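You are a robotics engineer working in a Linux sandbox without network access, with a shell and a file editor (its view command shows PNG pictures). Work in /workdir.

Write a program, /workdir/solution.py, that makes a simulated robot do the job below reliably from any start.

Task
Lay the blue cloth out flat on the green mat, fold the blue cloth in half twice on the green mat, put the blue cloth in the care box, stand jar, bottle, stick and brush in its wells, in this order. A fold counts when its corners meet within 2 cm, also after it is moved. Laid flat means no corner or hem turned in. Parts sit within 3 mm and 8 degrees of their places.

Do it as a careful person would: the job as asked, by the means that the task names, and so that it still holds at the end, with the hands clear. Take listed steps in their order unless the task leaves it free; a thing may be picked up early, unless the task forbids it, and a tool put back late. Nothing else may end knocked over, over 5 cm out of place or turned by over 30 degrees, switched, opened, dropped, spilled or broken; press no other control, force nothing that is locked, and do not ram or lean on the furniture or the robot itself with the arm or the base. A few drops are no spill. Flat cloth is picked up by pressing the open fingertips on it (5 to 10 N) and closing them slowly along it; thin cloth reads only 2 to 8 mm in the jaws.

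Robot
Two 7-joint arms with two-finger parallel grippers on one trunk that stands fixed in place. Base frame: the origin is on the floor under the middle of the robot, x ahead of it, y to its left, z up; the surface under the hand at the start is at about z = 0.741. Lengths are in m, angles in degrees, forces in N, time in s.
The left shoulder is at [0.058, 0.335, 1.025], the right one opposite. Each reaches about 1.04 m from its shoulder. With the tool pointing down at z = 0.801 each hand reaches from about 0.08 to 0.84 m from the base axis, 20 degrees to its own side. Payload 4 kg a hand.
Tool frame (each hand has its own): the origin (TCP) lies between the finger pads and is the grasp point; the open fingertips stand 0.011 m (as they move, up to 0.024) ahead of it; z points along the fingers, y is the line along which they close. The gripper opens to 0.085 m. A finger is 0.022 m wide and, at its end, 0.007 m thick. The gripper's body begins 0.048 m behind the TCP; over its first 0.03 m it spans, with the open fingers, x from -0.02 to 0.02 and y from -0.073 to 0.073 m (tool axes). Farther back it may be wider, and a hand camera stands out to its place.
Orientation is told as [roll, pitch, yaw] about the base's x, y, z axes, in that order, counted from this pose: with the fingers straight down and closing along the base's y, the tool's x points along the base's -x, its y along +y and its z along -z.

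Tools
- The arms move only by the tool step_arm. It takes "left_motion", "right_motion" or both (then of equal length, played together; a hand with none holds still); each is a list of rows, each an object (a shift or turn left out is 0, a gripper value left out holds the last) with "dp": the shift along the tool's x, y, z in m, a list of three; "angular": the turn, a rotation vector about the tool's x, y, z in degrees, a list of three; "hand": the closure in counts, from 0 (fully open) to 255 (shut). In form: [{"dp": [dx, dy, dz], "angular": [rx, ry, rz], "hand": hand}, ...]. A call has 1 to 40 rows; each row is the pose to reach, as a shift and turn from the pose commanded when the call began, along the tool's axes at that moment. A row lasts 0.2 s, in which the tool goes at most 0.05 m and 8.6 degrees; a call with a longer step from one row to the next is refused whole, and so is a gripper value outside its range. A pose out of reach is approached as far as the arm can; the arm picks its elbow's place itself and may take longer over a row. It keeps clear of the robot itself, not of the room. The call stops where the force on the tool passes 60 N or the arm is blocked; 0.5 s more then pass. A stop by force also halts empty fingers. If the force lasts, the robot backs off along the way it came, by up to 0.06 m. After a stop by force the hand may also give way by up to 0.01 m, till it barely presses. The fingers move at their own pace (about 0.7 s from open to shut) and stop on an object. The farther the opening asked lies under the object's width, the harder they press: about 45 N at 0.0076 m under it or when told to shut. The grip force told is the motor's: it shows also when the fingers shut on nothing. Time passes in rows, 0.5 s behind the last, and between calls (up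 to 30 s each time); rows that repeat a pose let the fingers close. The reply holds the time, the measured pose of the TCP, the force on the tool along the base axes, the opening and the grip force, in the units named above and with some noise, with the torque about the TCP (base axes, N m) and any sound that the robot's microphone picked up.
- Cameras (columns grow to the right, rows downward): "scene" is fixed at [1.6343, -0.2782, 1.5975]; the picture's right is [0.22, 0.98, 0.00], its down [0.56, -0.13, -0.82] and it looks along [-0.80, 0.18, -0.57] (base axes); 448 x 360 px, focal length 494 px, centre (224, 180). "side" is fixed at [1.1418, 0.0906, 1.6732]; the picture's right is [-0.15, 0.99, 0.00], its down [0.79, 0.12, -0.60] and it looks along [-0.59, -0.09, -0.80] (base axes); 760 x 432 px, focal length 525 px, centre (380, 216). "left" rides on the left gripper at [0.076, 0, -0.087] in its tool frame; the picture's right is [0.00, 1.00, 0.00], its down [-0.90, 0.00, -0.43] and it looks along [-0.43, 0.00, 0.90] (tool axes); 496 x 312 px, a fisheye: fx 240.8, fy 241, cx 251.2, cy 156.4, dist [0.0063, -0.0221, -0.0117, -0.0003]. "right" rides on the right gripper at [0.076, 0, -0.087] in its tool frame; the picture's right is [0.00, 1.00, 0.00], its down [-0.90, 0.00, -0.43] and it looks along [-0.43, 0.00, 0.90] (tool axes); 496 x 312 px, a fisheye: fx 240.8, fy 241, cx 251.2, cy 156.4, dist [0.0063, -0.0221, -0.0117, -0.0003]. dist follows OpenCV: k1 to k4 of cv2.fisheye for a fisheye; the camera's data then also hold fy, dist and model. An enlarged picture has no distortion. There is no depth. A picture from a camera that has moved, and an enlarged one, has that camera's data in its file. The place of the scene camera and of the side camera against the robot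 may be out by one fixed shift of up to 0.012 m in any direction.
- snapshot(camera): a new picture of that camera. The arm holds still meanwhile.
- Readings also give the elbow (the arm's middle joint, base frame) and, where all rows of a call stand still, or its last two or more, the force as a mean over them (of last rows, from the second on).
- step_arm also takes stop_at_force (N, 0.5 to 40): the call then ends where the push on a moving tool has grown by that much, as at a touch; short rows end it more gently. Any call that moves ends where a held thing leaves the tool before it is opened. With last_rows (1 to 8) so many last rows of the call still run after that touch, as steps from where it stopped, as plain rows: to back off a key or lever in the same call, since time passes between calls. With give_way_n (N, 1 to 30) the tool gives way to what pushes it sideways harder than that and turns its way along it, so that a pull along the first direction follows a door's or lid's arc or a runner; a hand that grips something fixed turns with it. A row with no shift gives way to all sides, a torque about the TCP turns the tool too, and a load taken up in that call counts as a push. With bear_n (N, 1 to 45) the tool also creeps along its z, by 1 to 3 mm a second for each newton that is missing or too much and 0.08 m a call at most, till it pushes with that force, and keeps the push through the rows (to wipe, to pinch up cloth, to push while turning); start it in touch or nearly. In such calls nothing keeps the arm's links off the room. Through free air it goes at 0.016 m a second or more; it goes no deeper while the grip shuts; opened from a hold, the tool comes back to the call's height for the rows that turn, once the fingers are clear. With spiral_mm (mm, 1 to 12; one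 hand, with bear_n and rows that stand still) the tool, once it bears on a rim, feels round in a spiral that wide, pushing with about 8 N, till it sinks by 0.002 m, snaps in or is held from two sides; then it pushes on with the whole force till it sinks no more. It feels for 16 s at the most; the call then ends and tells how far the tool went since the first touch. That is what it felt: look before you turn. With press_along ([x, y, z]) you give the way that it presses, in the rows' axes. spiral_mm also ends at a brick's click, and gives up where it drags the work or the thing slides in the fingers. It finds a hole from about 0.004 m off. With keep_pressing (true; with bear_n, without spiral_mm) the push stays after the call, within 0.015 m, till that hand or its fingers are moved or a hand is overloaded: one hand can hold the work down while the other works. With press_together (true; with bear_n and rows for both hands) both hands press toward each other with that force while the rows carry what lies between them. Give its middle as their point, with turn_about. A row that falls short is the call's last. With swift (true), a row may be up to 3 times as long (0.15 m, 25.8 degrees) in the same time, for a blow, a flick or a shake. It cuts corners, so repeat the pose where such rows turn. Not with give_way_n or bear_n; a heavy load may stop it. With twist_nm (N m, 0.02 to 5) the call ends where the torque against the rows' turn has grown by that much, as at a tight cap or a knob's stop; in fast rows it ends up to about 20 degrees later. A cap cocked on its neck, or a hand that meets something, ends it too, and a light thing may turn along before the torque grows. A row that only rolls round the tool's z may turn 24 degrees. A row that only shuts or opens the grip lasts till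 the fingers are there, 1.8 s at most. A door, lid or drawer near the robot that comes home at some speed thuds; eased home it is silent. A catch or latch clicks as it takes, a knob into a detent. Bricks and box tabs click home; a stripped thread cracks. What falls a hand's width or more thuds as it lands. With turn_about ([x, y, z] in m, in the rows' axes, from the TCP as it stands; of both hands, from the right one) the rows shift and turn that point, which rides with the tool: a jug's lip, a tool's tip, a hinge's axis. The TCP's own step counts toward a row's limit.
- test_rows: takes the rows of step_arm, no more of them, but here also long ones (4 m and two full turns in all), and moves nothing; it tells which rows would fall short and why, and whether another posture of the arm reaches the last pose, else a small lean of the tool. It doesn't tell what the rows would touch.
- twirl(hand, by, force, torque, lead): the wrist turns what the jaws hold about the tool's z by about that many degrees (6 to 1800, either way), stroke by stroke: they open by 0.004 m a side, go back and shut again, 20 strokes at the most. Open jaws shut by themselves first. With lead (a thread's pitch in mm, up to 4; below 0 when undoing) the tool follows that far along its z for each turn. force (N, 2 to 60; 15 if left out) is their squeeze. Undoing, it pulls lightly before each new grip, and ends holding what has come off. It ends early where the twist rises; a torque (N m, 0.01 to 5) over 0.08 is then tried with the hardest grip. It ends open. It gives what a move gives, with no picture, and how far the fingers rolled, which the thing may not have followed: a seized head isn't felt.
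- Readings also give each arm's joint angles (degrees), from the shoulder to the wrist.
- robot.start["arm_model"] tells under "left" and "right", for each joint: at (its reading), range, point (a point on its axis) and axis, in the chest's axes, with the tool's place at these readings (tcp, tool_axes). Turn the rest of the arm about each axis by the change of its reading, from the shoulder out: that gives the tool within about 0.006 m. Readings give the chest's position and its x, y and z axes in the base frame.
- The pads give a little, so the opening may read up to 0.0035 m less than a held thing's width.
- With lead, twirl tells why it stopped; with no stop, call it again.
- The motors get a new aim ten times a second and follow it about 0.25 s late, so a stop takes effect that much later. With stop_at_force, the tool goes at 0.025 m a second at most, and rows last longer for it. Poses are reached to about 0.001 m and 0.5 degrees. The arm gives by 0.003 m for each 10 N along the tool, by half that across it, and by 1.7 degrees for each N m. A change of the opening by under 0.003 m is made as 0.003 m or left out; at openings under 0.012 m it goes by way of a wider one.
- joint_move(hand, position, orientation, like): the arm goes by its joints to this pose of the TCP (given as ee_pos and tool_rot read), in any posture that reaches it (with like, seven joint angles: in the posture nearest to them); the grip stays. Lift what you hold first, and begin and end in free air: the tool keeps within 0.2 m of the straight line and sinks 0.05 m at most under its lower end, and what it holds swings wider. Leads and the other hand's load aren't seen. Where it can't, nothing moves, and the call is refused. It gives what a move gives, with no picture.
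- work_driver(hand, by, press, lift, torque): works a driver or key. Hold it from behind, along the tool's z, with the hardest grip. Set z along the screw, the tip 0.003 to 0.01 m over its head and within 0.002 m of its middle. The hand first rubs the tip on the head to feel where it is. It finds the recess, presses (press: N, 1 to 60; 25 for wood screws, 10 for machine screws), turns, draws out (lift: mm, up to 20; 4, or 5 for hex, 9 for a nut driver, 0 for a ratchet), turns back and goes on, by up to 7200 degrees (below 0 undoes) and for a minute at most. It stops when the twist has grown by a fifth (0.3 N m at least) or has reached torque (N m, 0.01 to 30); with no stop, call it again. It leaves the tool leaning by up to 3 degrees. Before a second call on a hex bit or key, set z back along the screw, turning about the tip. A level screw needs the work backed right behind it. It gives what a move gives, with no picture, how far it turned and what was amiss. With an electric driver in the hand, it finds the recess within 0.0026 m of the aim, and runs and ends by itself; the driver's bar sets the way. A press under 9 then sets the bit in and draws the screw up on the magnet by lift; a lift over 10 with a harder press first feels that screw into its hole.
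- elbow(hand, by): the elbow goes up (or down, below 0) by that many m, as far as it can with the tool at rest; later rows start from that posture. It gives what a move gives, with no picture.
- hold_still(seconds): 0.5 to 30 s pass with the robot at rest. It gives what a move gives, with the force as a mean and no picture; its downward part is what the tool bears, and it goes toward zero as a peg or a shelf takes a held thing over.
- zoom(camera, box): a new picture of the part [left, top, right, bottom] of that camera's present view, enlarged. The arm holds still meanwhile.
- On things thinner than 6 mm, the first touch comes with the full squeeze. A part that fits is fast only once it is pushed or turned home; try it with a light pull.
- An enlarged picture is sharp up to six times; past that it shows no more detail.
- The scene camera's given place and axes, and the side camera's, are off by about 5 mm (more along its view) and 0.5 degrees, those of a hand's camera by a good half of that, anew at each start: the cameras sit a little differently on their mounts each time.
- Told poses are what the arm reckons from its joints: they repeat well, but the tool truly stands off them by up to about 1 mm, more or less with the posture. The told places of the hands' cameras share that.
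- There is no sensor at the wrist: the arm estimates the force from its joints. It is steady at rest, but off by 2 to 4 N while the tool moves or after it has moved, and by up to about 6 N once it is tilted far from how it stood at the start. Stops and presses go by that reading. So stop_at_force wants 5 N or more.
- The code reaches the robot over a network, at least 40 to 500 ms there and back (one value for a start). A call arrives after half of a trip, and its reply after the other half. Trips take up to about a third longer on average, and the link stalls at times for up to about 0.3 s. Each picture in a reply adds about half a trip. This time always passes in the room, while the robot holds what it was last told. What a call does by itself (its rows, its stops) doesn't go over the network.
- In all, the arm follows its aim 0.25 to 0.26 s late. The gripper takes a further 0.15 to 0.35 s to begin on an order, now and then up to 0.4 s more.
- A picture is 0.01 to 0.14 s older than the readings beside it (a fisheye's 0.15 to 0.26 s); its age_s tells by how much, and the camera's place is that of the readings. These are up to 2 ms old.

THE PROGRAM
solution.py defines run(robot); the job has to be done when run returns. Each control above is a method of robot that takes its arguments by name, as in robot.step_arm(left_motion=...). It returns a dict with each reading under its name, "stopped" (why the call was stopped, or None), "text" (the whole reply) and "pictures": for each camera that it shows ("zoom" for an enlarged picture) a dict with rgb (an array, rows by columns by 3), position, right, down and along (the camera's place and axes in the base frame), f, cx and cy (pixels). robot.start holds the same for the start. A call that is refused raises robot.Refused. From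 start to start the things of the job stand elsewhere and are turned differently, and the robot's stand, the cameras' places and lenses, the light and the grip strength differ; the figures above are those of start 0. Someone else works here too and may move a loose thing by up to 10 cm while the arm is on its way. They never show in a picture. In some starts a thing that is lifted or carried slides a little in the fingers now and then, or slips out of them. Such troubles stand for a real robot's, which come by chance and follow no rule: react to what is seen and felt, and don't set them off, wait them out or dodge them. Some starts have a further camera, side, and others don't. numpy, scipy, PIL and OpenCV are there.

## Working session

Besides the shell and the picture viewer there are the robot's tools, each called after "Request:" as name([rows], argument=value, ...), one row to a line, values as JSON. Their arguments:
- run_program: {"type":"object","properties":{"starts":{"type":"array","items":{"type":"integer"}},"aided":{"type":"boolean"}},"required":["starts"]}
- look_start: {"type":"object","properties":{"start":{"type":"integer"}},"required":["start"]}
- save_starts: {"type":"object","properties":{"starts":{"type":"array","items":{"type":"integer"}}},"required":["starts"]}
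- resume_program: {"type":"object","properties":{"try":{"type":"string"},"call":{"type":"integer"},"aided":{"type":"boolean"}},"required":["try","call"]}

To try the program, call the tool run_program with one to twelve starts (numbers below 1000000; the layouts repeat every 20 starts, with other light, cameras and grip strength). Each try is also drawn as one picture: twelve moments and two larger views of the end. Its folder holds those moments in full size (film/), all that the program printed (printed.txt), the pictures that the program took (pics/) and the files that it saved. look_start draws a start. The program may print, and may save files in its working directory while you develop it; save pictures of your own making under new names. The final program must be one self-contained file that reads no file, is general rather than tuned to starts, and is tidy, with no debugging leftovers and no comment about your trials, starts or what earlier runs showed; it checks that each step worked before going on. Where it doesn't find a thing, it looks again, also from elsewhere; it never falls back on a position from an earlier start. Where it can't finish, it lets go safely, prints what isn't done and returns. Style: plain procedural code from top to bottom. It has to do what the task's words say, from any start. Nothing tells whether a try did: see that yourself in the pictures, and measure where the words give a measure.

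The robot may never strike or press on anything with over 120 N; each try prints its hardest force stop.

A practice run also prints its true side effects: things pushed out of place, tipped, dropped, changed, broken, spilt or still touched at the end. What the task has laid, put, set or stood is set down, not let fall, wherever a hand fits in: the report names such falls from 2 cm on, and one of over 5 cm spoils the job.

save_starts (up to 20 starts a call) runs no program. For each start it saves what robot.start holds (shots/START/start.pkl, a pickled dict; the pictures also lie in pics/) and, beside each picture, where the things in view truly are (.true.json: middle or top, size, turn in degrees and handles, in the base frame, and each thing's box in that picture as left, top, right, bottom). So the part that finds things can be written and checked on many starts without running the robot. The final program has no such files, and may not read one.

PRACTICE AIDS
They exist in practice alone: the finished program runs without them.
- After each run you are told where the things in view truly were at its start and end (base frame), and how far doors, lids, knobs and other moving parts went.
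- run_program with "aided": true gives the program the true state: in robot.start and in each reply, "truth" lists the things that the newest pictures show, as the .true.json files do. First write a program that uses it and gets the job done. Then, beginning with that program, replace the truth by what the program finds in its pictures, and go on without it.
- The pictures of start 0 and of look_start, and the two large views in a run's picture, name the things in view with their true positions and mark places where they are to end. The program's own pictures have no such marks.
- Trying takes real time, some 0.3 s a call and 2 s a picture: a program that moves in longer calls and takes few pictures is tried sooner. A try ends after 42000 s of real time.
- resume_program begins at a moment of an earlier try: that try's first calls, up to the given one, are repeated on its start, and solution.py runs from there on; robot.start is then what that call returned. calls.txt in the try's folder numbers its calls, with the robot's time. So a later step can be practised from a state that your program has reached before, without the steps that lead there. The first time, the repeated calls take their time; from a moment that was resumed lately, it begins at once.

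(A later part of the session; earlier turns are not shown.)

```bash
cd /workdir; for s in 0 1 2 3 5 6 8 10 11 12 14 17; do echo "== $s"; grep -E "cloth|hem|haul|under|stretch" runs/028_start$s/notes.txt | sed -E 's/sides \[[^]]*\] //; s/, /,/g' | cut -c1-100; done
```

```text
== 0
17.4 cloth (0.27,[104,261,120,177,50,212]) gaps [44,3,55,1] slack 293
17.4 haul
37.5 cloth (0.28,[104,260,121,175,58,218]) gaps [42,3,43,3] slack 267
37.5 haul
54.5 cloth (0.84,[199,372,295,308,403,299]) gaps [2,6,11,21] slack 110
54.5 stretch 12 3 [0.4979,0.1494] [0.7404,0.0495] 0.0881
54.5 stretch 6 13 [0.6962,0.1964] [0.4843,0.1] 0.0848
54.5 stretch 12 0 [0.4979,0.1494] [0.7783,-0.1013] 0.0671
74.7 cloth (0.59,[130,291,160,303,279,268]) gaps [37,19,17,28] slack 154
74.7 hem [0.6371,0.1491] [0.7658,-0.0391] 1.0 neat False turn False 0
117.1 cloth (0.82,[249,372,287,279,380,246]) gaps [29,17,8,12] slack 64
117.1 hem [0.4682,0.1462] [0.4555,-0.1163] -1.0 neat True turn False 0
161.6 cloth (0.94,[302,441,303,303,424,314]) gaps [8,4,3,6] slack 37
161.6 stretch 0 12 [0.7377,0.1513] [0.4557,-0.1455] 0.0366
181.6 cloth (0.68,[255,404,297,210,318,277]) gaps [9,28,20,20] slack 136
181.6 stretch 0 15 [0.6894,0.0301] [0.5484,-0.1474] 0.1199
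181.6 stretch 0 18 [0.6894,0.0301] [0.6924,-0.1664] 0.1135
181.6 stretch 0 12 [0.6894,0.0301] [0.4224,-0.1116] 0.1361
207.9 cloth (0.3,[106,165,194,210,89,281]) gaps [1,6,18,18] slack 260
207.9 haul
223.0 cloth (0.33,[67,256,138,267,72,294]) gaps [28,830,44,5] slack 369
223.0 hem [0.4025,0.087] [0.6695,0.021] -1.0 neat True turn False 0
== 1
19.6 cloth (0.26,[101,245,123,154,70,202]) gaps [3,22,1,42] slack 289
19.6 haul
41.3 cloth (0.27,[101,245,130,154,82,212]) gaps [5,11,2,37] slack 285
41.3 haul
62.6 cloth (0.28,[101,245,126,154,82,215]) gaps [6,20,2,41] slack 289
62.6 haul
84.0 cloth (0.28,[101,246,119,155,80,217]) gaps [7,6,3,43] slack 270
84.0 haul
106.0 cloth (0.28,[101,245,125,154,84,218]) gaps [6,8,2,41] slack 270
106.0 haul
127.4 cloth (0.28,[101,245,124,154,84,219]) gaps [6,8,2,41] slack 268
127.4 haul
== 2
15.9 cloth (0.28,[93,268,134,182,80,218]) gaps [4,64,75,42] slack 337
15.9 haul
32.5 cloth (0.8,[166,355,286,310,387,298]) gaps [4,5,6,2] slack 83
32.5 hem [0.6065,0.0665] [0.6743,-0.2061] 1.0 neat True turn False 0
69.3 cloth (0.82,[265,404,313,302,398,249]) gaps [17,2,5,2] slack 62
69.3 stretch 10 18 [0.4302,-0.1263] [0.68,-0.2303] 0.0572
69.3 stretch 20 12 [0.688,-0.1269] [0.431,-0.2259] 0.0523
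69.3 stretch 0 12 [0.6941,0.0696] [0.431,-0.2259] 0.0441
87.7 cloth (0.75,[224,363,309,292,417,280]) gaps [2,2,18,14] slack 110
87.7 stretch 12 0 [0.4607,0.0991] [0.7243,-0.0972] 0.1098
107.5 cloth (0.86,[289,449,295,313,405,312]) gaps [6,4,18,1] slack 46
107.5 hem [0.7132,0.1014] [0.7769,-0.1244] 1.0 neat False turn True 0
141.8 cloth (0.81,[221,373,318,270,361,221]) gaps [2,3,4,3] slack 53
141.8 stretch 12 4 [0.435,0.0641] [0.6957,-0.0186] 0.0532
162.9 cloth (0.8,[247,359,310,291,401,223]) gaps [12,5,2,2] slack 62
162.9 stretch 6 18 [0.6775,0.0826] [0.4518,-0.2191] 0.0616
181.4 cloth (0.59,[215,424,294,225,263,295]) gaps [4,5,3,5] slack 161
181.4 hem [0.6279,0.0311] [0.6544,-0.1974] 1.0 neat True turn False 0
220.4 cloth (0.74,[221,409,296,286,340,258]) gaps [11,7,9,24] slack 92
220.4 hem [0.5126,0.0427] [0.4617,-0.2048] -1.0 neat True turn False 0
262.3 cloth (0.88,[297,423,306,315,416,269]) gaps [4,7,3,8] slack 45
262.3 stretch 10 18 [0.4212,-0.1302] [0.6835,-0.2476] 0.0409
285.7 cloth (0.78,[289,396,248,303,400,290]) gaps [2,2,8,8] slack 57
285.7 stretch 6 18 [0.4326,0.0737] [0.6461,-0.2427] 0.0567
== 3
22.4 cloth (0.28,[109,248,160,143,107,198]) gaps [10,79,37,34] slack 311
22.4 haul
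39.7 cloth (0.78,[141,333,294,310,391,297]) gaps [5,7,1,2] slack 93
39.7 hem [0.5907,0.139] [0.6712,-0.1284] 1.0 neat True turn False 0
74.3 cloth (0.82,[269,405,309,278,385,261]) gaps [7,2,5,12] slack 69
74.3 hem [0.4631,0.1211] [0.452,-0.1583] -1.0 neat True turn False 0
119.7 cloth (0.93,[276,420,317,303,432,309]) gaps [6,2,3,7] slack 42
119.7 stretch 12 0 [0.4234,0.1303] [0.7342,-0.1481] 0.0284
139.9 cloth (0.82,[279,444,275,305,379,309]) gaps [11,5,13,2] slack 62
139.9 stretch 6 18 [0.6791,0.1423] [0.4491,-0.1553] 0.0623
164.0 cloth (0.2,[157,140,84,70,146,166]) gaps [21,13,20,3] slack 274
164.0 haul
182.8 cloth (0.3,[240,335,152,110,132,197]) gaps [13,26,28,35] slack 251
182.8 hem [0.5597,0.159] [0.5911,-0.0496] 1.0 neat False turn False 0
219.3 cloth (0.66,[266,347,267,117,300,282]) gaps [18,27,12,28] slack 142
219.3 hem [0.4746,0.0581] [0.5517,-0.1953] -1.0 neat True turn False 0
== 5
24.0 cloth (0.28,[96,246,143,151,95,186]) gaps [2,46,141,35] slack 323
24.0 haul
41.8 cloth (0.81,[179,361,284,311,389,296]) gaps [5,5,5,2] slack 77
41.8 hem [0.5913,0.0602] [0.6129,-0.2221] 1.0 neat True turn False 0
77.2 cloth (0.8,[252,407,310,304,391,258]) gaps [5,2,6,6] slack 62
77.2 hem [0.4118,0.0722] [0.4046,-0.2135] -1.0 neat True turn False 0
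121.7 cloth (1.0,[313,448,316,313,441,315]) gaps [5,1,4,3] slack 11
156.8 cloth (0.53,[8,320,317,313,310,4]) gaps [5,2,2,1] slack 159
173.3 under 0.0
189.8 cloth (0.28,[75,91,27,18,64,77]) gaps [6,21,3,2] slack 227
230.7 cloth (0.31,[98,102,34,8,92,97]) gaps [62,25,2,5] slack 230
== 6
26.2 cloth (0.27,[101,282,106,184,59,221]) gaps [35,8,53,4] slack 276
26.2 haul
45.7 cloth (0.75,[133,324,299,302,394,306]) gaps [5,8,6,6] slack 115
45.7 hem [0.5953,0.0775] [0.6905,-0.1816] 1.0 neat True turn False 0
89.8 cloth (0.81,[252,406,314,304,393,255]) gaps [7,2,2,6] slack 67
89.8 hem [0.4641,0.0741] [0.4571,-0.2149] -1.0 neat True turn False 0
140.9 cloth (0.98,[311,443,318,309,439,310]) gaps [6,1,3,6] slack 12
177.1 cloth (0.5,[10,317,319,308,310,7]) gaps [4,1,2,1] slack 160
203.7 under 0.4222
214.5 cloth (0.44,[13,276,279,265,268,7]) gaps [2,3,2,1] slack 160
236.2 under 0.0
255.0 cloth (0.27,[20,26,4,7,18,23]) gaps [3,2,3,10] slack 214
301.0 cloth (0.27,[20,24,4,6,18,22]) gaps [11,3,5,3] slack 214
== 8
19.4 cloth (0.29,[104,245,129,162,69,215]) gaps [9,34,13,35] slack 257
19.4 haul
37.9 cloth (0.79,[153,348,288,307,380,294]) gaps [3,5,4,2] slack 91
37.9 hem [0.5677,0.0179] [0.6264,-0.2538] 1.0 neat True turn False 0
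79.9 cloth (0.8,[249,406,313,303,389,253]) gaps [6,3,3,5] slack 68
79.9 hem [0.418,0.0269] [0.4071,-0.2599] -1.0 neat True turn False 0
122.2 cloth (0.91,[277,434,317,305,422,312]) gaps [12,1,3,8] slack 44
122.2 stretch 6 12 [0.3729,-0.0201] [0.3741,-0.2864] 0.0436
122.2 stretch 6 15 [0.3729,-0.0201] [0.5332,-0.2819] 0.0396
141.3 cloth (0.88,[302,439,283,303,402,303]) gaps [12,8,2,2] slack 47
141.3 stretch 6 18 [0.6535,0.0161] [0.3865,-0.2713] 0.0466
163.5 cloth (0.23,[159,120,174,92,91,65]) gaps [41,5,2,13] slack 260
163.5 haul
181.0 cloth (0.3,[155,277,209,242,156,86]) gaps [2,40,2,5] slack 240
181.0 haul
194.5 cloth (0.25,[69,297,227,233,161,73]) gaps [23,19,25,7] slack 247
194.5 haul
== 10
20.4 cloth (0.28,[99,265,112,168,58,196]) gaps [5,73,28,34] slack 311
20.4 haul
38.4 cloth (0.78,[165,353,279,310,377,285]) gaps [4,3,3,2] slack 86
38.4 hem [0.7674,0.0512] [0.8467,-0.1737] 1.0 neat False turn False 0
63.7 cloth (0.77,[170,346,280,286,372,289]) gaps [3,10,4,8] slack 85
63.7 hem [0.6015,0.0333] [0.6315,-0.2339] -1.0 neat True turn False 1
113.9 cloth (0.74,[137,350,288,316,367,276]) gaps [7,8,4,7] slack 116
113.9 hem [0.6694,0.0711] [0.7584,-0.1953] 1.0 neat True turn False 0
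152.6 cloth (0.83,[258,411,311,293,396,278]) gaps [13,6,4,2] slack 56
152.6 stretch 6 22 [0.541,0.0884] [0.7925,-0.0236] 0.052
152.6 stretch 0 9 [0.7944,0.0674] [0.5282,-0.0665] 0.0491
180.4 cloth (0.67,[193,372,260,267,339,297]) gaps [4,15,33,18] slack 157
180.4 stretch 0 12 [0.9033,0.159] [0.6055,-0.0196] 0.0911
210.0 cloth (0.5,[221,373,188,271,92,211]) gaps [16,39,7,26] slack 213
210.0 haul
231.2 cloth (0.67,[236,439,201,313,114,250]) gaps [12,88,11,51] slack 208
231.2 hem [0.7596,0.1172] [0.6268,-0.0788] -1.0 neat False turn False 0
== 11
19.7 cloth (0.25,[98,260,107,169,50,199]) gaps [8,12,5,34] slack 270
19.7 haul
38.3 cloth (0.77,[166,356,304,309,403,306]) gaps [5,7,2,19] slack 140
38.3 hem [0.6169,0.1166] [0.6658,-0.1583] 1.0 neat True turn False 0
72.3 cloth (0.83,[281,413,310,292,398,263]) gaps [3,1,4,7] slack 58
72.3 stretch 0 8 [0.6751,0.1296] [0.4195,0.0354] 0.0547
72.3 stretch 6 22 [0.423,0.1392] [0.6768,0.0281] 0.0501
93.3 cloth (0.84,[285,423,290,275,372,276]) gaps [6,10,4,5] slack 64
93.3 stretch 6 18 [0.6851,0.1279] [0.4387,-0.1539] 0.0641
112.2 cloth (0.33,[189,182,203,83,114,188]) gaps [3,23,23,55] slack 246
112.2 haul
124.7 cloth (0.26,[90,40,194,94,131,216]) gaps [18,39,10,6] slack 268
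124.7 haul
139.1 cloth (0.42,[275,367,263,95,117,188]) gaps [2,42,7,4] slack 213
139.1 hem [0.4825,0.1151] [0.407,-0.0913] -1.0 neat True turn False 0
182.5 cloth (0.72,[261,416,283,299,305,189]) gaps [9,2,6,6] slack 101
182.5 hem [0.6302,0.0871] [0.6049,-0.1815] 1.0 neat True turn False 0
== 12
18.4 cloth (0.27,[100,268,108,171,46,191]) gaps [6,35,2,36] slack 249
18.4 haul
36.1 cloth (0.79,[152,345,285,308,382,299]) gaps [4,5,2,1] slack 88
36.1 hem [0.6503,0.1363] [0.7669,-0.0722] 1.0 neat False turn False 0
74.9 cloth (0.87,[289,412,316,284,412,278]) gaps [21,1,2,3] slack 55
74.9 stretch 10 18 [0.4055,-0.0346] [0.654,-0.1582] 0.0493
98.0 cloth (0.92,[305,438,310,284,408,298]) gaps [8,9,1,11] slack 33
98.0 stretch 0 12 [0.7107,0.1222] [0.3947,-0.1322] 0.0335
120.9 cloth (0.31,[51,140,197,128,176,300]) gaps [11,17,6,17] slack 255
120.9 haul
137.4 cloth (0.29,[95,253,116,228,76,304]) gaps [17,20,955,57] slack 365
137.4 hem [0.669,0.0785] [0.4957,-0.033] 1.0 neat True turn False 0
190.1 cloth (0.31,[103,272,101,188,26,176]) gaps [16,35,3,14] slack 277
190.1 hem [0.5745,0.0941] [0.5943,-0.12] -1.0 neat False turn False 1
230.0 cloth (0.45,[169,246,96,236,86,193]) gaps [21,58,6,17] slack 179
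230.0 hem [0.5651,0.1312] [0.5411,-0.1057] -1.0 neat True turn False 0
== 14
22.2 cloth (0.24,[90,271,90,188,27,205]) gaps [3,32,8,31] slack 265
22.2 haul
39.0 cloth (0.66,[96,317,293,305,362,284]) gaps [8,9,8,4] slack 159
39.0 hem [0.6796,0.0441] [0.78,-0.172] 1.0 neat False turn False 0
73.3 cloth (0.89,[288,424,316,284,404,284]) gaps [19,3,6,6] slack 47
73.3 stretch 0 9 [0.7326,0.0724] [0.4553,-0.0596] 0.0395
96.6 cloth (0.8,[298,384,222,295,392,285]) gaps [38,10,3,5] slack 74
96.6 stretch 10 18 [0.5519,-0.0193] [0.7359,-0.1923] 0.0742
96.6 stretch 6 18 [0.587,0.1548] [0.7359,-0.1923] 0.0607
117.4 cloth (0.89,[295,442,259,309,388,315]) gaps [12,4,6,16] slack 70
117.4 stretch 0 12 [0.8798,-0.0216] [0.5327,-0.1672] 0.0701
142.8 cloth (0.38,[270,283,186,257,105,188]) gaps [19,18,4,11] slack 250
142.8 haul
163.0 cloth (0.47,[283,348,209,259,132,181]) gaps [9,18,42,2] slack 225
163.0 hem [0.6853,-0.0286] [0.5745,-0.2222] -1.0 neat False turn False 0
202.4 cloth (0.78,[266,404,240,265,358,307]) gaps [11,23,7,4] slack 77
202.4 hem [0.7969,0.0138] [0.7489,-0.2082] 1.0 neat False turn False 0
237.5 cloth (0.8,[266,401,242,269,360,300]) gaps [13,28,3,12] slack 76
237.5 hem [0.7986,0.0078] [0.7509,-0.2078] 1.0 neat False turn False 0
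== 17
14.3 cloth (0.25,[102,264,117,163,58,182]) gaps [10,55,12,23] slack 253
14.3 haul
30.8 cloth (0.76,[157,335,306,310,417,311]) gaps [2,7,4,17] slack 153
30.8 hem [0.5386,0.1608] [0.6588,-0.0937] 1.0 neat True turn False 0
72.6 cloth (0.8,[267,404,310,302,399,252]) gaps [2,1,4,4] slack 59
72.6 hem [0.4018,0.1455] [0.4024,-0.1392] -1.0 neat True turn False 0
114.9 cloth (0.99,[302,442,314,316,440,314]) gaps [6,3,3,3] slack 14
145.5 cloth (0.49,[6,318,309,312,303,12]) gaps [8,3,1,7] slack 170
164.2 under 0.0
180.4 cloth (0.33,[101,108,73,8,170,177]) gaps [9,44,2,5] slack 226
219.0 cloth (0.34,[99,105,76,12,168,172]) gaps [15,53,1,9] slack 239
```

```bash
cd /workdir; ls; wc -l src/*; cat src/a_base.py
```

```text
__pycache__
dev
pics
runs
shots
solution.py
src
start0
tmp
  354 src/a_base.py
   93 src/b_survey.py
  129 src/c_outline.py
  185 src/d_handle.py
  138 src/e_spread.py
  129 src/f_fold.py
  162 src/g_discs.py
   81 src/h_box.py
  249 src/i_things.py
 1520 total
"""Spread a cloth on the mat, fold it twice, put it in the care box and stand four things in the box's wells.

A pose is [x, y, z, heading, lean x, lean y]: the place of the shut fingertips, the direction in which the
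hand's camera stands out, and the way the fingers point off the vertical, in degrees.
"""
import cv2
import numpy as np
from scipy import ndimage
from scipy.optimize import least_squares
from scipy.spatial.transform import Rotation

LEFT, RIGHT = 'left', 'right'
HANDS = (LEFT, RIGHT)
SIGN = {LEFT: 1, RIGHT: -1}
DOWN = np.diag([-1.0, 1.0, -1.0])
FULL = 0.085                                # widest opening
TIP = 0.024                                 # shut fingertips ahead of the TCP
WRIST = 0.334                               # wrist behind the fingertips
NEAREST, FARTHEST = 0.31, 0.712             # wrist from the shoulder
CAMERA = np.array([0.076, 0.0, -0.087])     # hand camera in the tool frame
SIGHT = np.array([-0.233, 0.0, 0.972])      # middle of the part of its view that the fingers leave free
BULK = np.array([[0, 0, 0.005, 0.03], [0, 0.04, -0.05, 0.035], [0, -0.04, -0.05, 0.035], [*CAMERA, 0.035],
                 [0, 0, -0.12, 0.05], [0, 0, -0.2, 0.06], [0, 0, -0.31, 0.09]])     # balls that hold a hand

state = {}


class Trouble(Exception):
    """The job cannot go on."""


# ---------------------------------------------------------------- geometry

def unit(degrees):
    return np.array([np.cos(np.radians(degrees)), np.sin(np.radians(degrees))])


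def angle(v):
    return np.degrees(np.arctan2(v[1], v[0]))


def wrap(degrees):
    return (degrees + 180) % 360 - 180


def norm(v):
    return np.linalg.norm(v, axis=-1)


def along(v):
    return v / max(norm(v), 1e-9)


def square_to(v):
    """The vector turned left by a right angle."""
    return np.array([-v[1], v[0]])


def above(xy, height=0.0):
    return np.array([xy[0], xy[1], state['table'] + height])


def shifted(q, *delta):
    return q + np.r_[delta, np.zeros(6 - len(delta))]


def tilt(lean):
    return Rotation.from_rotvec([lean[1], -lean[0], 0], degrees=True).as_matrix()


def frame(q):
    return tilt(q[4:]) @ Rotation.from_euler('z', q[3] + 180, degrees=True).as_matrix() @ DOWN


def backed(q, distance):
    return shifted(q, *(-distance * frame(q)[:, 2]))


def shoulder(hand):
    return state['chest'] + [0.058, 0.335 * SIGN[hand], 0]


def bearing(hand, p):
    return angle(np.asarray(p)[:2] - shoulder(hand)[:2])


def stretch(hand, q):
    return norm(backed(q, WRIST)[:3] - shoulder(hand))


def make_pose(hand, tip, heading, lean=(0, 0)):
    """The pose, with its heading counted the way the wrist can turn."""
    out = bearing(hand, tip)
    return np.array([*tip, out + wrap(heading - out), *lean], float)


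def reaching(hand, tip, heading, lean=(0, 0)):
    """The pose, leaning toward or away from the shoulder as far as the arm's reach asks."""
    q = make_pose(hand, tip, heading, lean)
    out = unit(bearing(hand, tip))
    for _ in range(70):
        if within_reach(hand, q):
            break
        q[4:] += out if stretch(hand, q) >= FARTHEST else -out
    return q


def raised(hand, q, height):
    return np.r_[q[:2], q[2] + height, q[3], reaching(hand, q[:3] + [0, 0, height], q[3], q[4:])[4:]]


def within_reach(hand, q):
    return NEAREST < stretch(hand, q) < FARTHEST


def apart(poses):
    """Whether both hands can be at these poses at once."""
    if any(q is None for q in poses.values()):
        return False
    left, right = (backed(poses[hand], TIP)[:3] + BULK[:, :3] @ frame(poses[hand]).T for hand in HANDS)
    room = norm(left[:, None] - right) - BULK[:, 3] - BULK[:, 3:]
    return room.min() > 0.02 and abs(wrap(angle(left[0] - right[0]) - 90)) < 108


# ---------------------------------------------------------------- motion

def call(name, **arguments):
    reply = getattr(state['robot'], name)(**arguments)
    if 'left_ee_pos' in reply:
        state['now'] = reply
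    return reply


def reading(hand, name):
    return state['now'][f'{hand}_{name}']


def tool(hand):
    axes = Rotation.from_euler('xyz', reading(hand, 'tool_rot'), degrees=True).as_matrix() @ DOWN
    return np.array(reading(hand, 'ee_pos'), float), axes


def pose(hand):
    tcp, axes = tool(hand)
    z = axes[:, 2]
    lean = along(z[:2]) * np.degrees(np.arctan2(norm(z[:2]), -z[2]))
    rough = bearing(hand, tcp) - SIGN[hand] * (8 + reading(hand, 'joint angles')[6])
    heading = rough + wrap(angle(tilt(lean).T @ axes[:, 0]) - rough)
    return np.array([*(tcp + TIP * z), heading, *lean])


def counts(width):
    return int(np.clip(round(255 * (1 - width / FULL)), 0, 255))


def tips_ahead(width):
    """How far the fingertips stand ahead of the TCP at this opening."""
    return np.interp(width, [0, 0.03, 0.05, 0.07, FULL], [TIP, 0.0232, 0.0208, 0.0163, 0.011])


def step(paths, widths=None, **options):
    """One call of step_arm; paths and widths give each hand's poses and openings row by row."""
    for hand, path in paths.items():
        tcp, axes = tool(hand)
        rows = []
        for i, q in enumerate(path):
            turn = Rotation.from_matrix(axes.T @ frame(q)).as_rotvec(degrees=True)
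            rows.append({'dp': (axes.T @ (backed(q, TIP)[:3] - tcp)).tolist(), 'angular': turn.tolist()})
            if widths and hand in widths:
                rows[-1]['hand'] = counts(widths[hand][i])
        options[hand + '_motion'] = rows
    return call('step_arm', **options)


def move(ways, speed=0.22, spin=40, grip=None, settle=0, **options):
    """Take the hands through their lists of poses together; tells whether they got to the end."""
    ways = {hand: np.vstack([pose(hand), *way]) for hand, way in ways.items()}
    legs = [np.diff(way, axis=0) for way in ways.values()]
    times = np.max([np.maximum(norm(leg[:, :3]) / speed, norm(leg[:, 3:]) / spin) for leg in legs], axis=0)
    marks = np.r_[0, np.cumsum(np.maximum(times, 1e-3))]
    count = int(np.ceil(marks[-1] / 0.2)) + 1
    pace = np.ones(count)
    pace[[0, -1]] = 0.5
    clock = np.r_[np.cumsum(pace) / pace.sum(), np.ones(settle)] * marks[-1]
    paths = {hand: np.array([np.interp(clock, marks, column) for column in way.T]).T for hand, way in ways.items()}
    if speed > 0.22 or spin > 40:
        options['swift'] = True
    for done in range(0, len(clock), 40):
        part = {hand: path[done:done + 40] for hand, path in paths.items()}
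        reply = step(part, {hand: [width] * 40 for hand, width in (grip or {}).items()}, **options)
        peek(reply)
        if reply['stopped'] and 'left the tool' in reply['stopped']:
            gaps = sum(norm((path - pose(hand)) * [1, 1, 1, 0.004, 0.004, 0.004]) for hand, path in part.items())
            rest = {hand: path[min(done + np.argmin(gaps) + 1, len(path) - 1):] for hand, path in paths.items()}
            return move(rest, speed, spin, grip, **options)
        if reply['stopped'] or any('out of reach' in key for key in reply):
            return False
    return True


def go(hand, *way, grip=None, **options):
    return move({hand: way}, grip=None if grip is None else {hand: grip}, **options)


def swivel(hand):
    """How far the elbow has swung outward from its highest place."""
    line = along(backed(pose(hand), WRIST)[:3] - shoulder(hand))
    side, elbow = along(np.cross([0, 0, 1], line)), reading(hand, 'elbow') - shoulder(hand)
    return SIGN[hand] * angle([elbow @ np.cross(line, side), elbow @ side])


def raise_elbows(hands):
    """Turning a hand swings its elbow; keep both clear of each other, and the right one of the wall."""
    for hand in 2 * list(hands):
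        if not -40 < swivel(hand) < (16 if hand == RIGHT else 40):
            call('elbow', hand=hand, by=0.3)


def travel(goals, grip=None, settle=0, height=0.16):
    """Brisk move through free air, at least so high above the table on the way."""
    if RIGHT in goals and goals[RIGHT][1] < state['mat'][1] - 0.22 and goals[RIGHT][3] > pose(RIGHT)[3] + 35:
        travel({**goals, RIGHT: reaching(RIGHT, above(state['mat'] - 0.12, 0.18), goals[RIGHT][3])}, grip)
    raise_elbows(goals)
    ways = {}
    for hand, goal in goals.items():
        start = pose(hand)
        far = norm(goal[:2] - start[:2]) > 0.03 or abs(goal[3] - start[3]) > 15
        lifts = [max(0, state['table'] + height - q[2]) if far else 0 for q in (start, goal)]
        ways[hand] = [raised(hand, start, lifts[0]), raised(hand, goal, lifts[1]), goal]
    return move(ways, speed=0.33, spin=80, grip=grip, settle=settle)


def lift(hands, height, speed=0.12, **options):
    return move({hand: [raised(hand, pose(hand), height)] for hand in hands}, speed=speed, **options)


def set_grip(hands, width):
    step({hand: [pose(hand)] for hand in hands}, {hand: [width] for hand in hands})


def rest_pose(hand):
    """Beside the work and above everything on the table."""
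    if hand == LEFT:
        return reaching(LEFT, above([0.44, 0.42], 0.3), 0, (10, 0))
    return reaching(RIGHT, above([0.44, state['mat'][1] - 0.38], 0.3), np.clip(pose(RIGHT)[3], -90, 0), (10, 0))


def holding(hand):
    return reading(hand, 'grip_width') > 0.0002


# ---------------------------------------------------------------- cameras

def project(pic, points):
    d = np.asarray(points, float) - pic['position']
    x, y, z = d @ pic['right'], d @ pic['down'], d @ pic['along']
    if pic.get('model') == 'fisheye':
        r = np.hypot(x, y) + 1e-12
        theta = np.arctan2(r, z)
        scale = np.where(theta < 1.2, theta * np.polyval([*pic['dist'][::-1], 1], theta ** 2), 1e3) / r
    else:
        scale = 1 / np.maximum(z, 1e-4)
    return np.stack([pic['cx'] + pic['f'] * x * scale, pic['cy'] + pic.get('fy', pic['f']) * y * scale], -1)


def colours(pic, points):
    """The colours in which a two-dimensional array of points shows; black outside the picture."""
    uv = project(pic, points).astype(np.float32)
    return cv2.remap(pic['rgb'], uv[..., 0], uv[..., 1], cv2.INTER_LINEAR).astype(np.float32)


def grid(centre, half, pitch):
    """Square array of places round a centre; rows run along x and columns along y."""
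    ticks = np.arange(-round(half / pitch), round(half / pitch) + 1) * pitch
    return np.stack(np.meshgrid(centre[0] + ticks, centre[1] + ticks, indexing='ij'), -1)


def plan(pic, places, height=0.0):
    """The picture as it falls on the level plane so high above the table."""
    return colours(pic, np.dstack([places, np.full(places.shape[:2], state['table'] + height)]))


def corrected(pic, error):
    """A hand camera's picture with the error of its mount (shift and turn, in tool axes) taken out."""
    axes = pic['axes']
    turn = Rotation.from_rotvec(axes @ error[3:]).as_matrix()
    return {**pic, 'position': pic['position'] + axes @ error[:3],
            **{name: turn @ pic[name] for name in ('right', 'down', 'along')}}


def without_fingers(pic, tcp, width):
    """The picture with the hand's own fingers blacked out."""
    rgb, end = pic['rgb'].copy(), tips_ahead(width) + 0.001
    for side in (-1, 1):
        points = [[x * half, side * y, z] for x in (-1, 1) for half, y, z in (
            (0.012, width / 2 - 0.001, end), (0.012, width / 2 + 0.009, end), (0.015, width / 2 + 0.022, end - 0.04),
            (0.02, width / 4, -0.06), (0.02, 0.075, -0.06))]
        corners = project(pic, tcp + points @ pic['axes'].T)
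        cv2.fillConvexPoly(rgb, cv2.convexHull(corners.astype(np.int32)), (0, 0, 0))
    return {**pic, 'rgb': rgb}


def hand_picture(hand, pic):
    tcp, axes = tool(hand)
    pic = {**pic, 'axes': axes, 'rgb': (pic['rgb'] * state['balance'][hand]).astype(np.float32)}
    return without_fingers(corrected(pic, state['mount'][hand]), tcp, reading(hand, 'grip_width'))


def snapshot(camera):
    pic = call('snapshot', camera=camera)['pictures'][camera]
    return hand_picture(camera, pic) if camera in HANDS else pic


def close_up(hand, target, radius):
    """Enlarged picture from a hand's camera of the ball round the target."""
    tcp, axes = tool(hand)
    lens = {**state['lens'][hand], 'position': tcp + axes @ CAMERA, 'right': axes @ [0, 1, 0],
            'down': axes @ [-0.902, 0, -0.431], 'along': axes @ [-0.431, 0, 0.902]}
    rows, columns = lens['rgb'].shape[:2]
    half = min(lens['f'] * np.arctan(radius / norm(target - lens['position'])), rows / 2)
    u, v = np.clip(project(lens, target), half, [columns - half, rows - half])
    box = [int(u - half), int(v - half), int(u + half), int(v + half)]
    return hand_picture(hand, call('zoom', camera=hand, box=box)['pictures']['zoom'])


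def look_pose(hand, target, distance, heading=None, slant=(0, 0)):
    """Pose from which the hand's camera looks down on the target, at no more slant than asked or needed."""
    out = bearing(hand, target)
    heading = out if heading is None else heading
    q = make_pose(hand, target, heading, 13.5 * unit(heading) + slant)
    for _ in range(50):
        q[:3] = target - frame(q) @ (CAMERA + SIGHT * distance - [0, 0, TIP])
        if within_reach(hand, q):
            break
        q[4:] += unit(out) if stretch(hand, q) >= FARTHEST else -unit(out)
    return q


def green(rgb):
    r, g, b = np.moveaxis(rgb + 1, -1, 0)
    return (g > 1.15 * r) & (g > 1.06 * b) & (g > 25)


def blue(rgb):
    r, g, b = np.moveaxis(cv2.GaussianBlur(rgb, (0, 0), 0.8) + 1, -1, 0)
    return (b > 1.25 * r) & (b > 1.03 * g) & (b > 45)


def largest(mask):
    labels, count = ndimage.label(ndimage.binary_opening(mask, iterations=2))
    if count == 0:
        return labels > 0
    return ndimage.binary_fill_holes(labels == 1 + np.argmax(np.bincount(labels.ravel())[1:]))
```

```bash
cd /workdir; cat src/b_survey.py src/c_outline.py
```

```text
# ---------------------------------------------------------------- the mat and the cameras' mounts

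MAT_GREEN = np.array([86, 124, 99])         # the hand cameras' colours are scaled to show the mat so


def begin(robot):
    state.update(robot=robot, now=robot.start, table=0.741, chest=np.array(robot.start['chest position']),
                 lens={hand: robot.start['pictures'][hand] for hand in HANDS},
                 mount={hand: np.zeros(6) for hand in HANDS}, balance={hand: 1 for hand in HANDS},
                 mat=np.zeros(2), things={}, done=[])


def find_mat(pics):
    """Middle, turn and half side of the mat, from whatever the pictures show of it."""
    places = grid([0.6, 0], 0.7, 0.004)
    mask = largest(np.any([green(plan(pic, places)) for pic in pics], axis=0))
    if mask.sum() * 0.004 ** 2 < 0.08:
        return None
    middle, sides, turn = cv2.minAreaRect(places[mask].astype(np.float32))
    return np.array([*middle, (turn + 45) % 90 - 45, np.mean(sides) / 2])


def mat_edges(pic, mat, margin):
    """Rays to the points where the picture shows the mat's green next to bare wood, and the side of each."""
    rays, sides = [], []
    offsets = np.linspace(-margin, margin, 49)
    for side in (-1, 0, 1):
        out = unit(mat[2] + 90 * side)
        line = mat[:2] + out * mat[3] + np.outer(np.linspace(-0.93, 0.93, 60) * mat[3], square_to(out))
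        strips = plan(pic, line[:, None] + offsets[:, None] * out)
        inner, outer = strips[:, :8].mean(1), strips[:, -8:].mean(1)
        step_colour = inner - outer
        share = np.einsum('ijk,ik->ij', strips - outer[:, None], step_colour) / (norm(step_colour) ** 2 + 1)[:, None]
        good = green(inner) & (outer[:, 0] > 1.1 * outer[:, 1]) & (outer[:, 1] > outer[:, 2]) & (outer[:, 0] > 50)
        good &= np.abs(np.diff(ndimage.uniform_filter1d(share, 5, axis=1), axis=1)).sum(1) < 1.6
        edge = line + np.outer((np.clip(share, 0, 1).mean(1) * 2 - 1) * margin, out)
        rays += [above(p) - pic['position'] for p in edge[good]]
        sides += [side] * int(good.sum())
    return np.reshape(rays, (-1, 3)), np.array(sides, int)


def fit_mounts(views, mat):
    """Find the mat and the errors of the hand cameras' mounts that make all views of its edges agree."""
    spread = np.r_[[0.003] * 3, [0.006] * 3]
    x = np.r_[mat, state['table'], np.zeros(12)]
    for margin in (0.02, 0.01):
        seen = []
        for hand, pic in views:
            error = x[5:11] if hand == LEFT else x[11:]
            rays, sides = mat_edges(corrected(pic, error), x[:4], margin)
            seen.append((hand, pic, Rotation.from_rotvec(-pic['axes'] @ error[3:]).apply(rays), sides))

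        def misfit(x):
            parts = [(x[5:] / np.tile(spread, 2)), [(x[4] - state['table']) / 0.002]]
            for hand, pic, rays, sides in seen:
                error = x[5:11] if hand == LEFT else x[11:]
                eye = pic['position'] + pic['axes'] @ error[:3]
                rays = Rotation.from_rotvec(pic['axes'] @ error[3:]).apply(rays)
                points = eye[:2] + rays[:, :2] * ((x[4] - eye[2]) / rays[:, 2:])
                off = np.sum((points - x[:2]) * unit(x[2] + 90 * sides).T, 1) - x[3]
                parts.append(0.6 * np.arcsinh(off / (0.0004 + 0.002 * norm(rays))))
            return np.concatenate(parts)

        if sum(len(sides) for *_, sides in seen) < 150:
            return None
        x = least_squares(misfit, x, x_scale=np.r_[0.003, 0.003, 0.3, 0.003, 0.003, spread, spread]).x
    return x


def survey_mat():
    """Find the mat, then look at it from three sides with each hand to learn how their cameras sit."""
    pics = list(state['now']['pictures'].values())
    mat = find_mat([state['now']['pictures']['scene']])
    if mat is None:
        travel({hand: rest_pose(hand) for hand in HANDS}, settle=1)
        mat = find_mat(pics + [snapshot(camera) for camera in ('scene', *HANDS)])
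    if mat is None:
        raise Trouble('the mat was not found')
    state['mat'], views = mat[:2], []
    for heading, ahead, aside, height in ((-90, -0.06, 0.17, 0.28), (0, -0.17, 0.2, 0.13), (90, -0.04, 0.17, 0.3)):
        travel({hand: reaching(hand, above(mat[:2] + [ahead, aside * SIGN[hand]], height), heading * SIGN[hand])
                for hand in HANDS}, settle=2, height=0.13)
        views += [(hand, snapshot(hand)) for hand in HANDS]
    mat = find_mat([pic for _, pic in views])
    fit = None if mat is None else fit_mounts(views, mat)
    if fit is None:
        raise Trouble("the mat's edges were not seen")
    state.update({'mat': fit[:2], 'mat size': fit[3], 'table': fit[4], 'mount': {LEFT: fit[5:11], RIGHT: fit[11:]}})

    for hand in HANDS:
        seen = np.vstack([pic['rgb'][green(pic['rgb'])] for camera, pic in views if camera == hand])
        state['balance'][hand] = MAT_GREEN / np.median(seen, axis=0)

# ---------------------------------------------------------------- seeing the cloth

PITCH = 0.0015          # of the cloth's plan views
SPACING = 0.004         # of the points on its outline
HEM = 0.31              # rough length of a hem


def cloth_in(pic, centre, half=0.36):
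    """The cloth's middle, area and outline (counterclockwise) in a picture, and whether all of it shows."""
    places = grid(centre, half, PITCH)
    view = plan(pic, places)
    mask = largest(blue(view))
    if mask.sum() * PITCH ** 2 < 0.004:
        return None
    border = max(cv2.findContours(mask.astype(np.uint8), cv2.RETR_EXTERNAL, cv2.CHAIN_APPROX_NONE)[0], key=len)[:, 0]
    line = ndimage.gaussian_filter1d(places[border[:, 1], border[:, 0]], 1.2, axis=0, mode='wrap')
    if np.sum(line[:, 0] * np.roll(line[:, 1], -1) - line[:, 1] * np.roll(line[:, 0], -1)) < 0:
        line = line[::-1]
    line = np.vstack([line, line[:1]])
    run = np.r_[0, np.cumsum(norm(np.diff(line, axis=0)))]
    marks = np.linspace(0, run[-1], int(run[-1] / SPACING), endpoint=False)
    seen = ndimage.binary_erosion(view.sum(-1) > 0, iterations=4)
    return {'middle': places[mask].mean(0), 'area': mask.sum() * PITCH ** 2, 'whole': not (mask & ~seen).any(),
            'outline': np.stack([np.interp(marks, run, line[:, k]) for k in (0, 1)], 1), 'pic': pic,
            'depth': ndimage.distance_transform_edt(mask) * PITCH, 'origin': places[0, 0]}


def inside(cloth, points):
    """How far these points lie inside the cloth's outline."""
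    cells = (np.asarray(points) - cloth['origin']) / PITCH
    return ndimage.map_coordinates(cloth['depth'], np.moveaxis(cells, -1, 0), order=1)


def turning(outline, reach):
    """The angle by which the outline turns left at each point, judged from so many points on either side."""
    return wrap(angle((np.roll(outline, -reach, 0) - outline).T) - angle((outline - np.roll(outline, reach, 0)).T))


def hems(cloth):
    """Stretches of the outline that may be a hem between two corners, the likeliest first."""
    outline = cloth['outline']
    count = len(outline)
    turn = turning(outline, 5)
    inward = unit(angle((np.roll(outline, -5, 0) - np.roll(outline, 5, 0)).T) + 90).T
    thin = inside(cloth, outline + 0.05 * inward) < 0.03
    peaks = np.nonzero((turn > 35) & (turn == ndimage.maximum_filter1d(turn, 11, mode='wrap')))[0]
    notches = np.nonzero((turn < -15) & (turn == ndimage.minimum_filter1d(turn, 11, mode='wrap')))[0]
    corners = {i: min(turn[i], 85, 190 - turn[i]) / 85 for i in peaks}
    starts = {**{(i + 4) % count: 0.4 for i in notches}, **corners}
    ends = {**{(i - 4) % count: 0.4 for i in notches}, **corners}
    found = []
    for i, first in starts.items():
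        for j, last in ends.items():
            between = np.arange(i, i + (j - i) % count + 1) % count
            length = len(between) * SPACING
            if 0.12 < length < 0.46 and norm(outline[i] - outline[j]) > 0.1:
                bends = turn[between[7:-7]]
                flaws = max(bends.max() - 30, 0) / 130 + max(-bends.min() - 12, 0) / 45 + 2 * thin[between[7:-7]].mean()
                misfit = max((HEM - 0.02 - length) / 0.12, (length - HEM - 0.02) / 0.05, 0)
                found.append((first + last - flaws - misfit + 3 * min(length - HEM, 0), outline[between]))
    return sorted(found, key=lambda hem: -hem[0])


def quadrangle(cloth):
    """Corners (counterclockwise) of the four straight lines that fit the outline."""
    outline = cloth['outline']
    middle, sides, turn = cv2.minAreaRect(outline.astype(np.float32))
    lines = []
    for k in range(4):
        out = unit(turn + 90 * k)
        u, v = (outline - middle) @ square_to(out), (outline - middle) @ out
        part = np.abs(u) / sides[1 - k % 2] < 0.87 * v / sides[k % 2]
        weights = np.ones(part.sum())
        for _ in range(6):
            fit = np.polyfit(u[part], v[part], 1, w=weights)
            weights = 1 / np.hypot(v[part] - np.polyval(fit, u[part]), 0.002)
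        normal = out - fit[0] * square_to(out)
        lines.append([*normal, fit[1] + normal @ middle])
    lines = np.array(lines)
    return np.array([np.linalg.solve(lines[[k - 1, k], :2], lines[[k - 1, k], 2]) for k in range(4)])


def missing(cloth):
    """How far the cloth stays from each corner of its quadrangle."""
    return norm(quadrangle(cloth)[:, None] - cloth['outline']).min(1)


def slack(cloth):
    """Points round the outline, every sixth a corner, and how much nearer each two are than on a flat square."""
    marks = np.linspace(0, 4, 24, endpoint=False)
    rim, square = (np.stack([np.interp(marks, range(4), column, period=4) for column in corners.T], 1)
                   for corners in (quadrangle(cloth), np.array([[0, 0], [1, 0], [1, 1], [0, 1]])))
    points = cloth['outline'][np.argmin(norm(rim[:, None] - cloth['outline']), 1)]
    spans, ideal = norm(points[:, None] - points), norm(square[:, None] - square)
    across = ideal > 0.99
    side = np.clip(np.percentile(spans[across] / ideal[across], 85), HEM, 1.05 * HEM)
    return points, np.where(across, side * ideal - spans, 0)


def damage(cloth, hem):
    """How far the corners at this hem's ends are out of true, once the cloth lies nearly open."""
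    if cloth['area'] < 0.8 * HEM ** 2:
        return 0
    corners = quadrangle(cloth)
    faults = missing(cloth) + 0.001 * np.abs(turning(corners, 1) - 90)
    return sum(faults[np.argmin(norm(corners - end))] for end in hem[[0, -1]])


def look_at_cloth(hand=None, radius=0.25):
    """Look down on the cloth, from wherever it takes to see all of it. With a hand given, the other stays put."""
    best = None
    for attempt in range(4):
        centre = state['cloth']
        eye = hand or (LEFT if centre[1] > 0.08 else RIGHT)
        view = look_pose(eye, above(centre), min(radius * 1.9 + 0.03 * attempt, 0.52))
        goals = {eye: view} if hand else {**{other: rest_pose(other) for other in HANDS}, eye: view}
        travel(goals, grip={other: FULL for other in goals}, settle=1)
        cloth = cloth_in(close_up(eye, above(centre), radius * (1 + 0.15 * attempt)), centre)
        if cloth and cloth['whole'] and norm(cloth['outline'] - centre).max() < 1.25 * radius * (1 + 0.15 * attempt):
            state['cloth'] = cloth['middle']
            return cloth
        best = cloth or best
        cloth = cloth_in(snapshot(eye), centre, 0.6) or cloth_in(snapshot('scene'), state['mat'], 0.6)
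        if cloth:
            state['cloth'] = cloth['middle']
    if best is None:
        raise Trouble('the cloth was not found')
    return best
```

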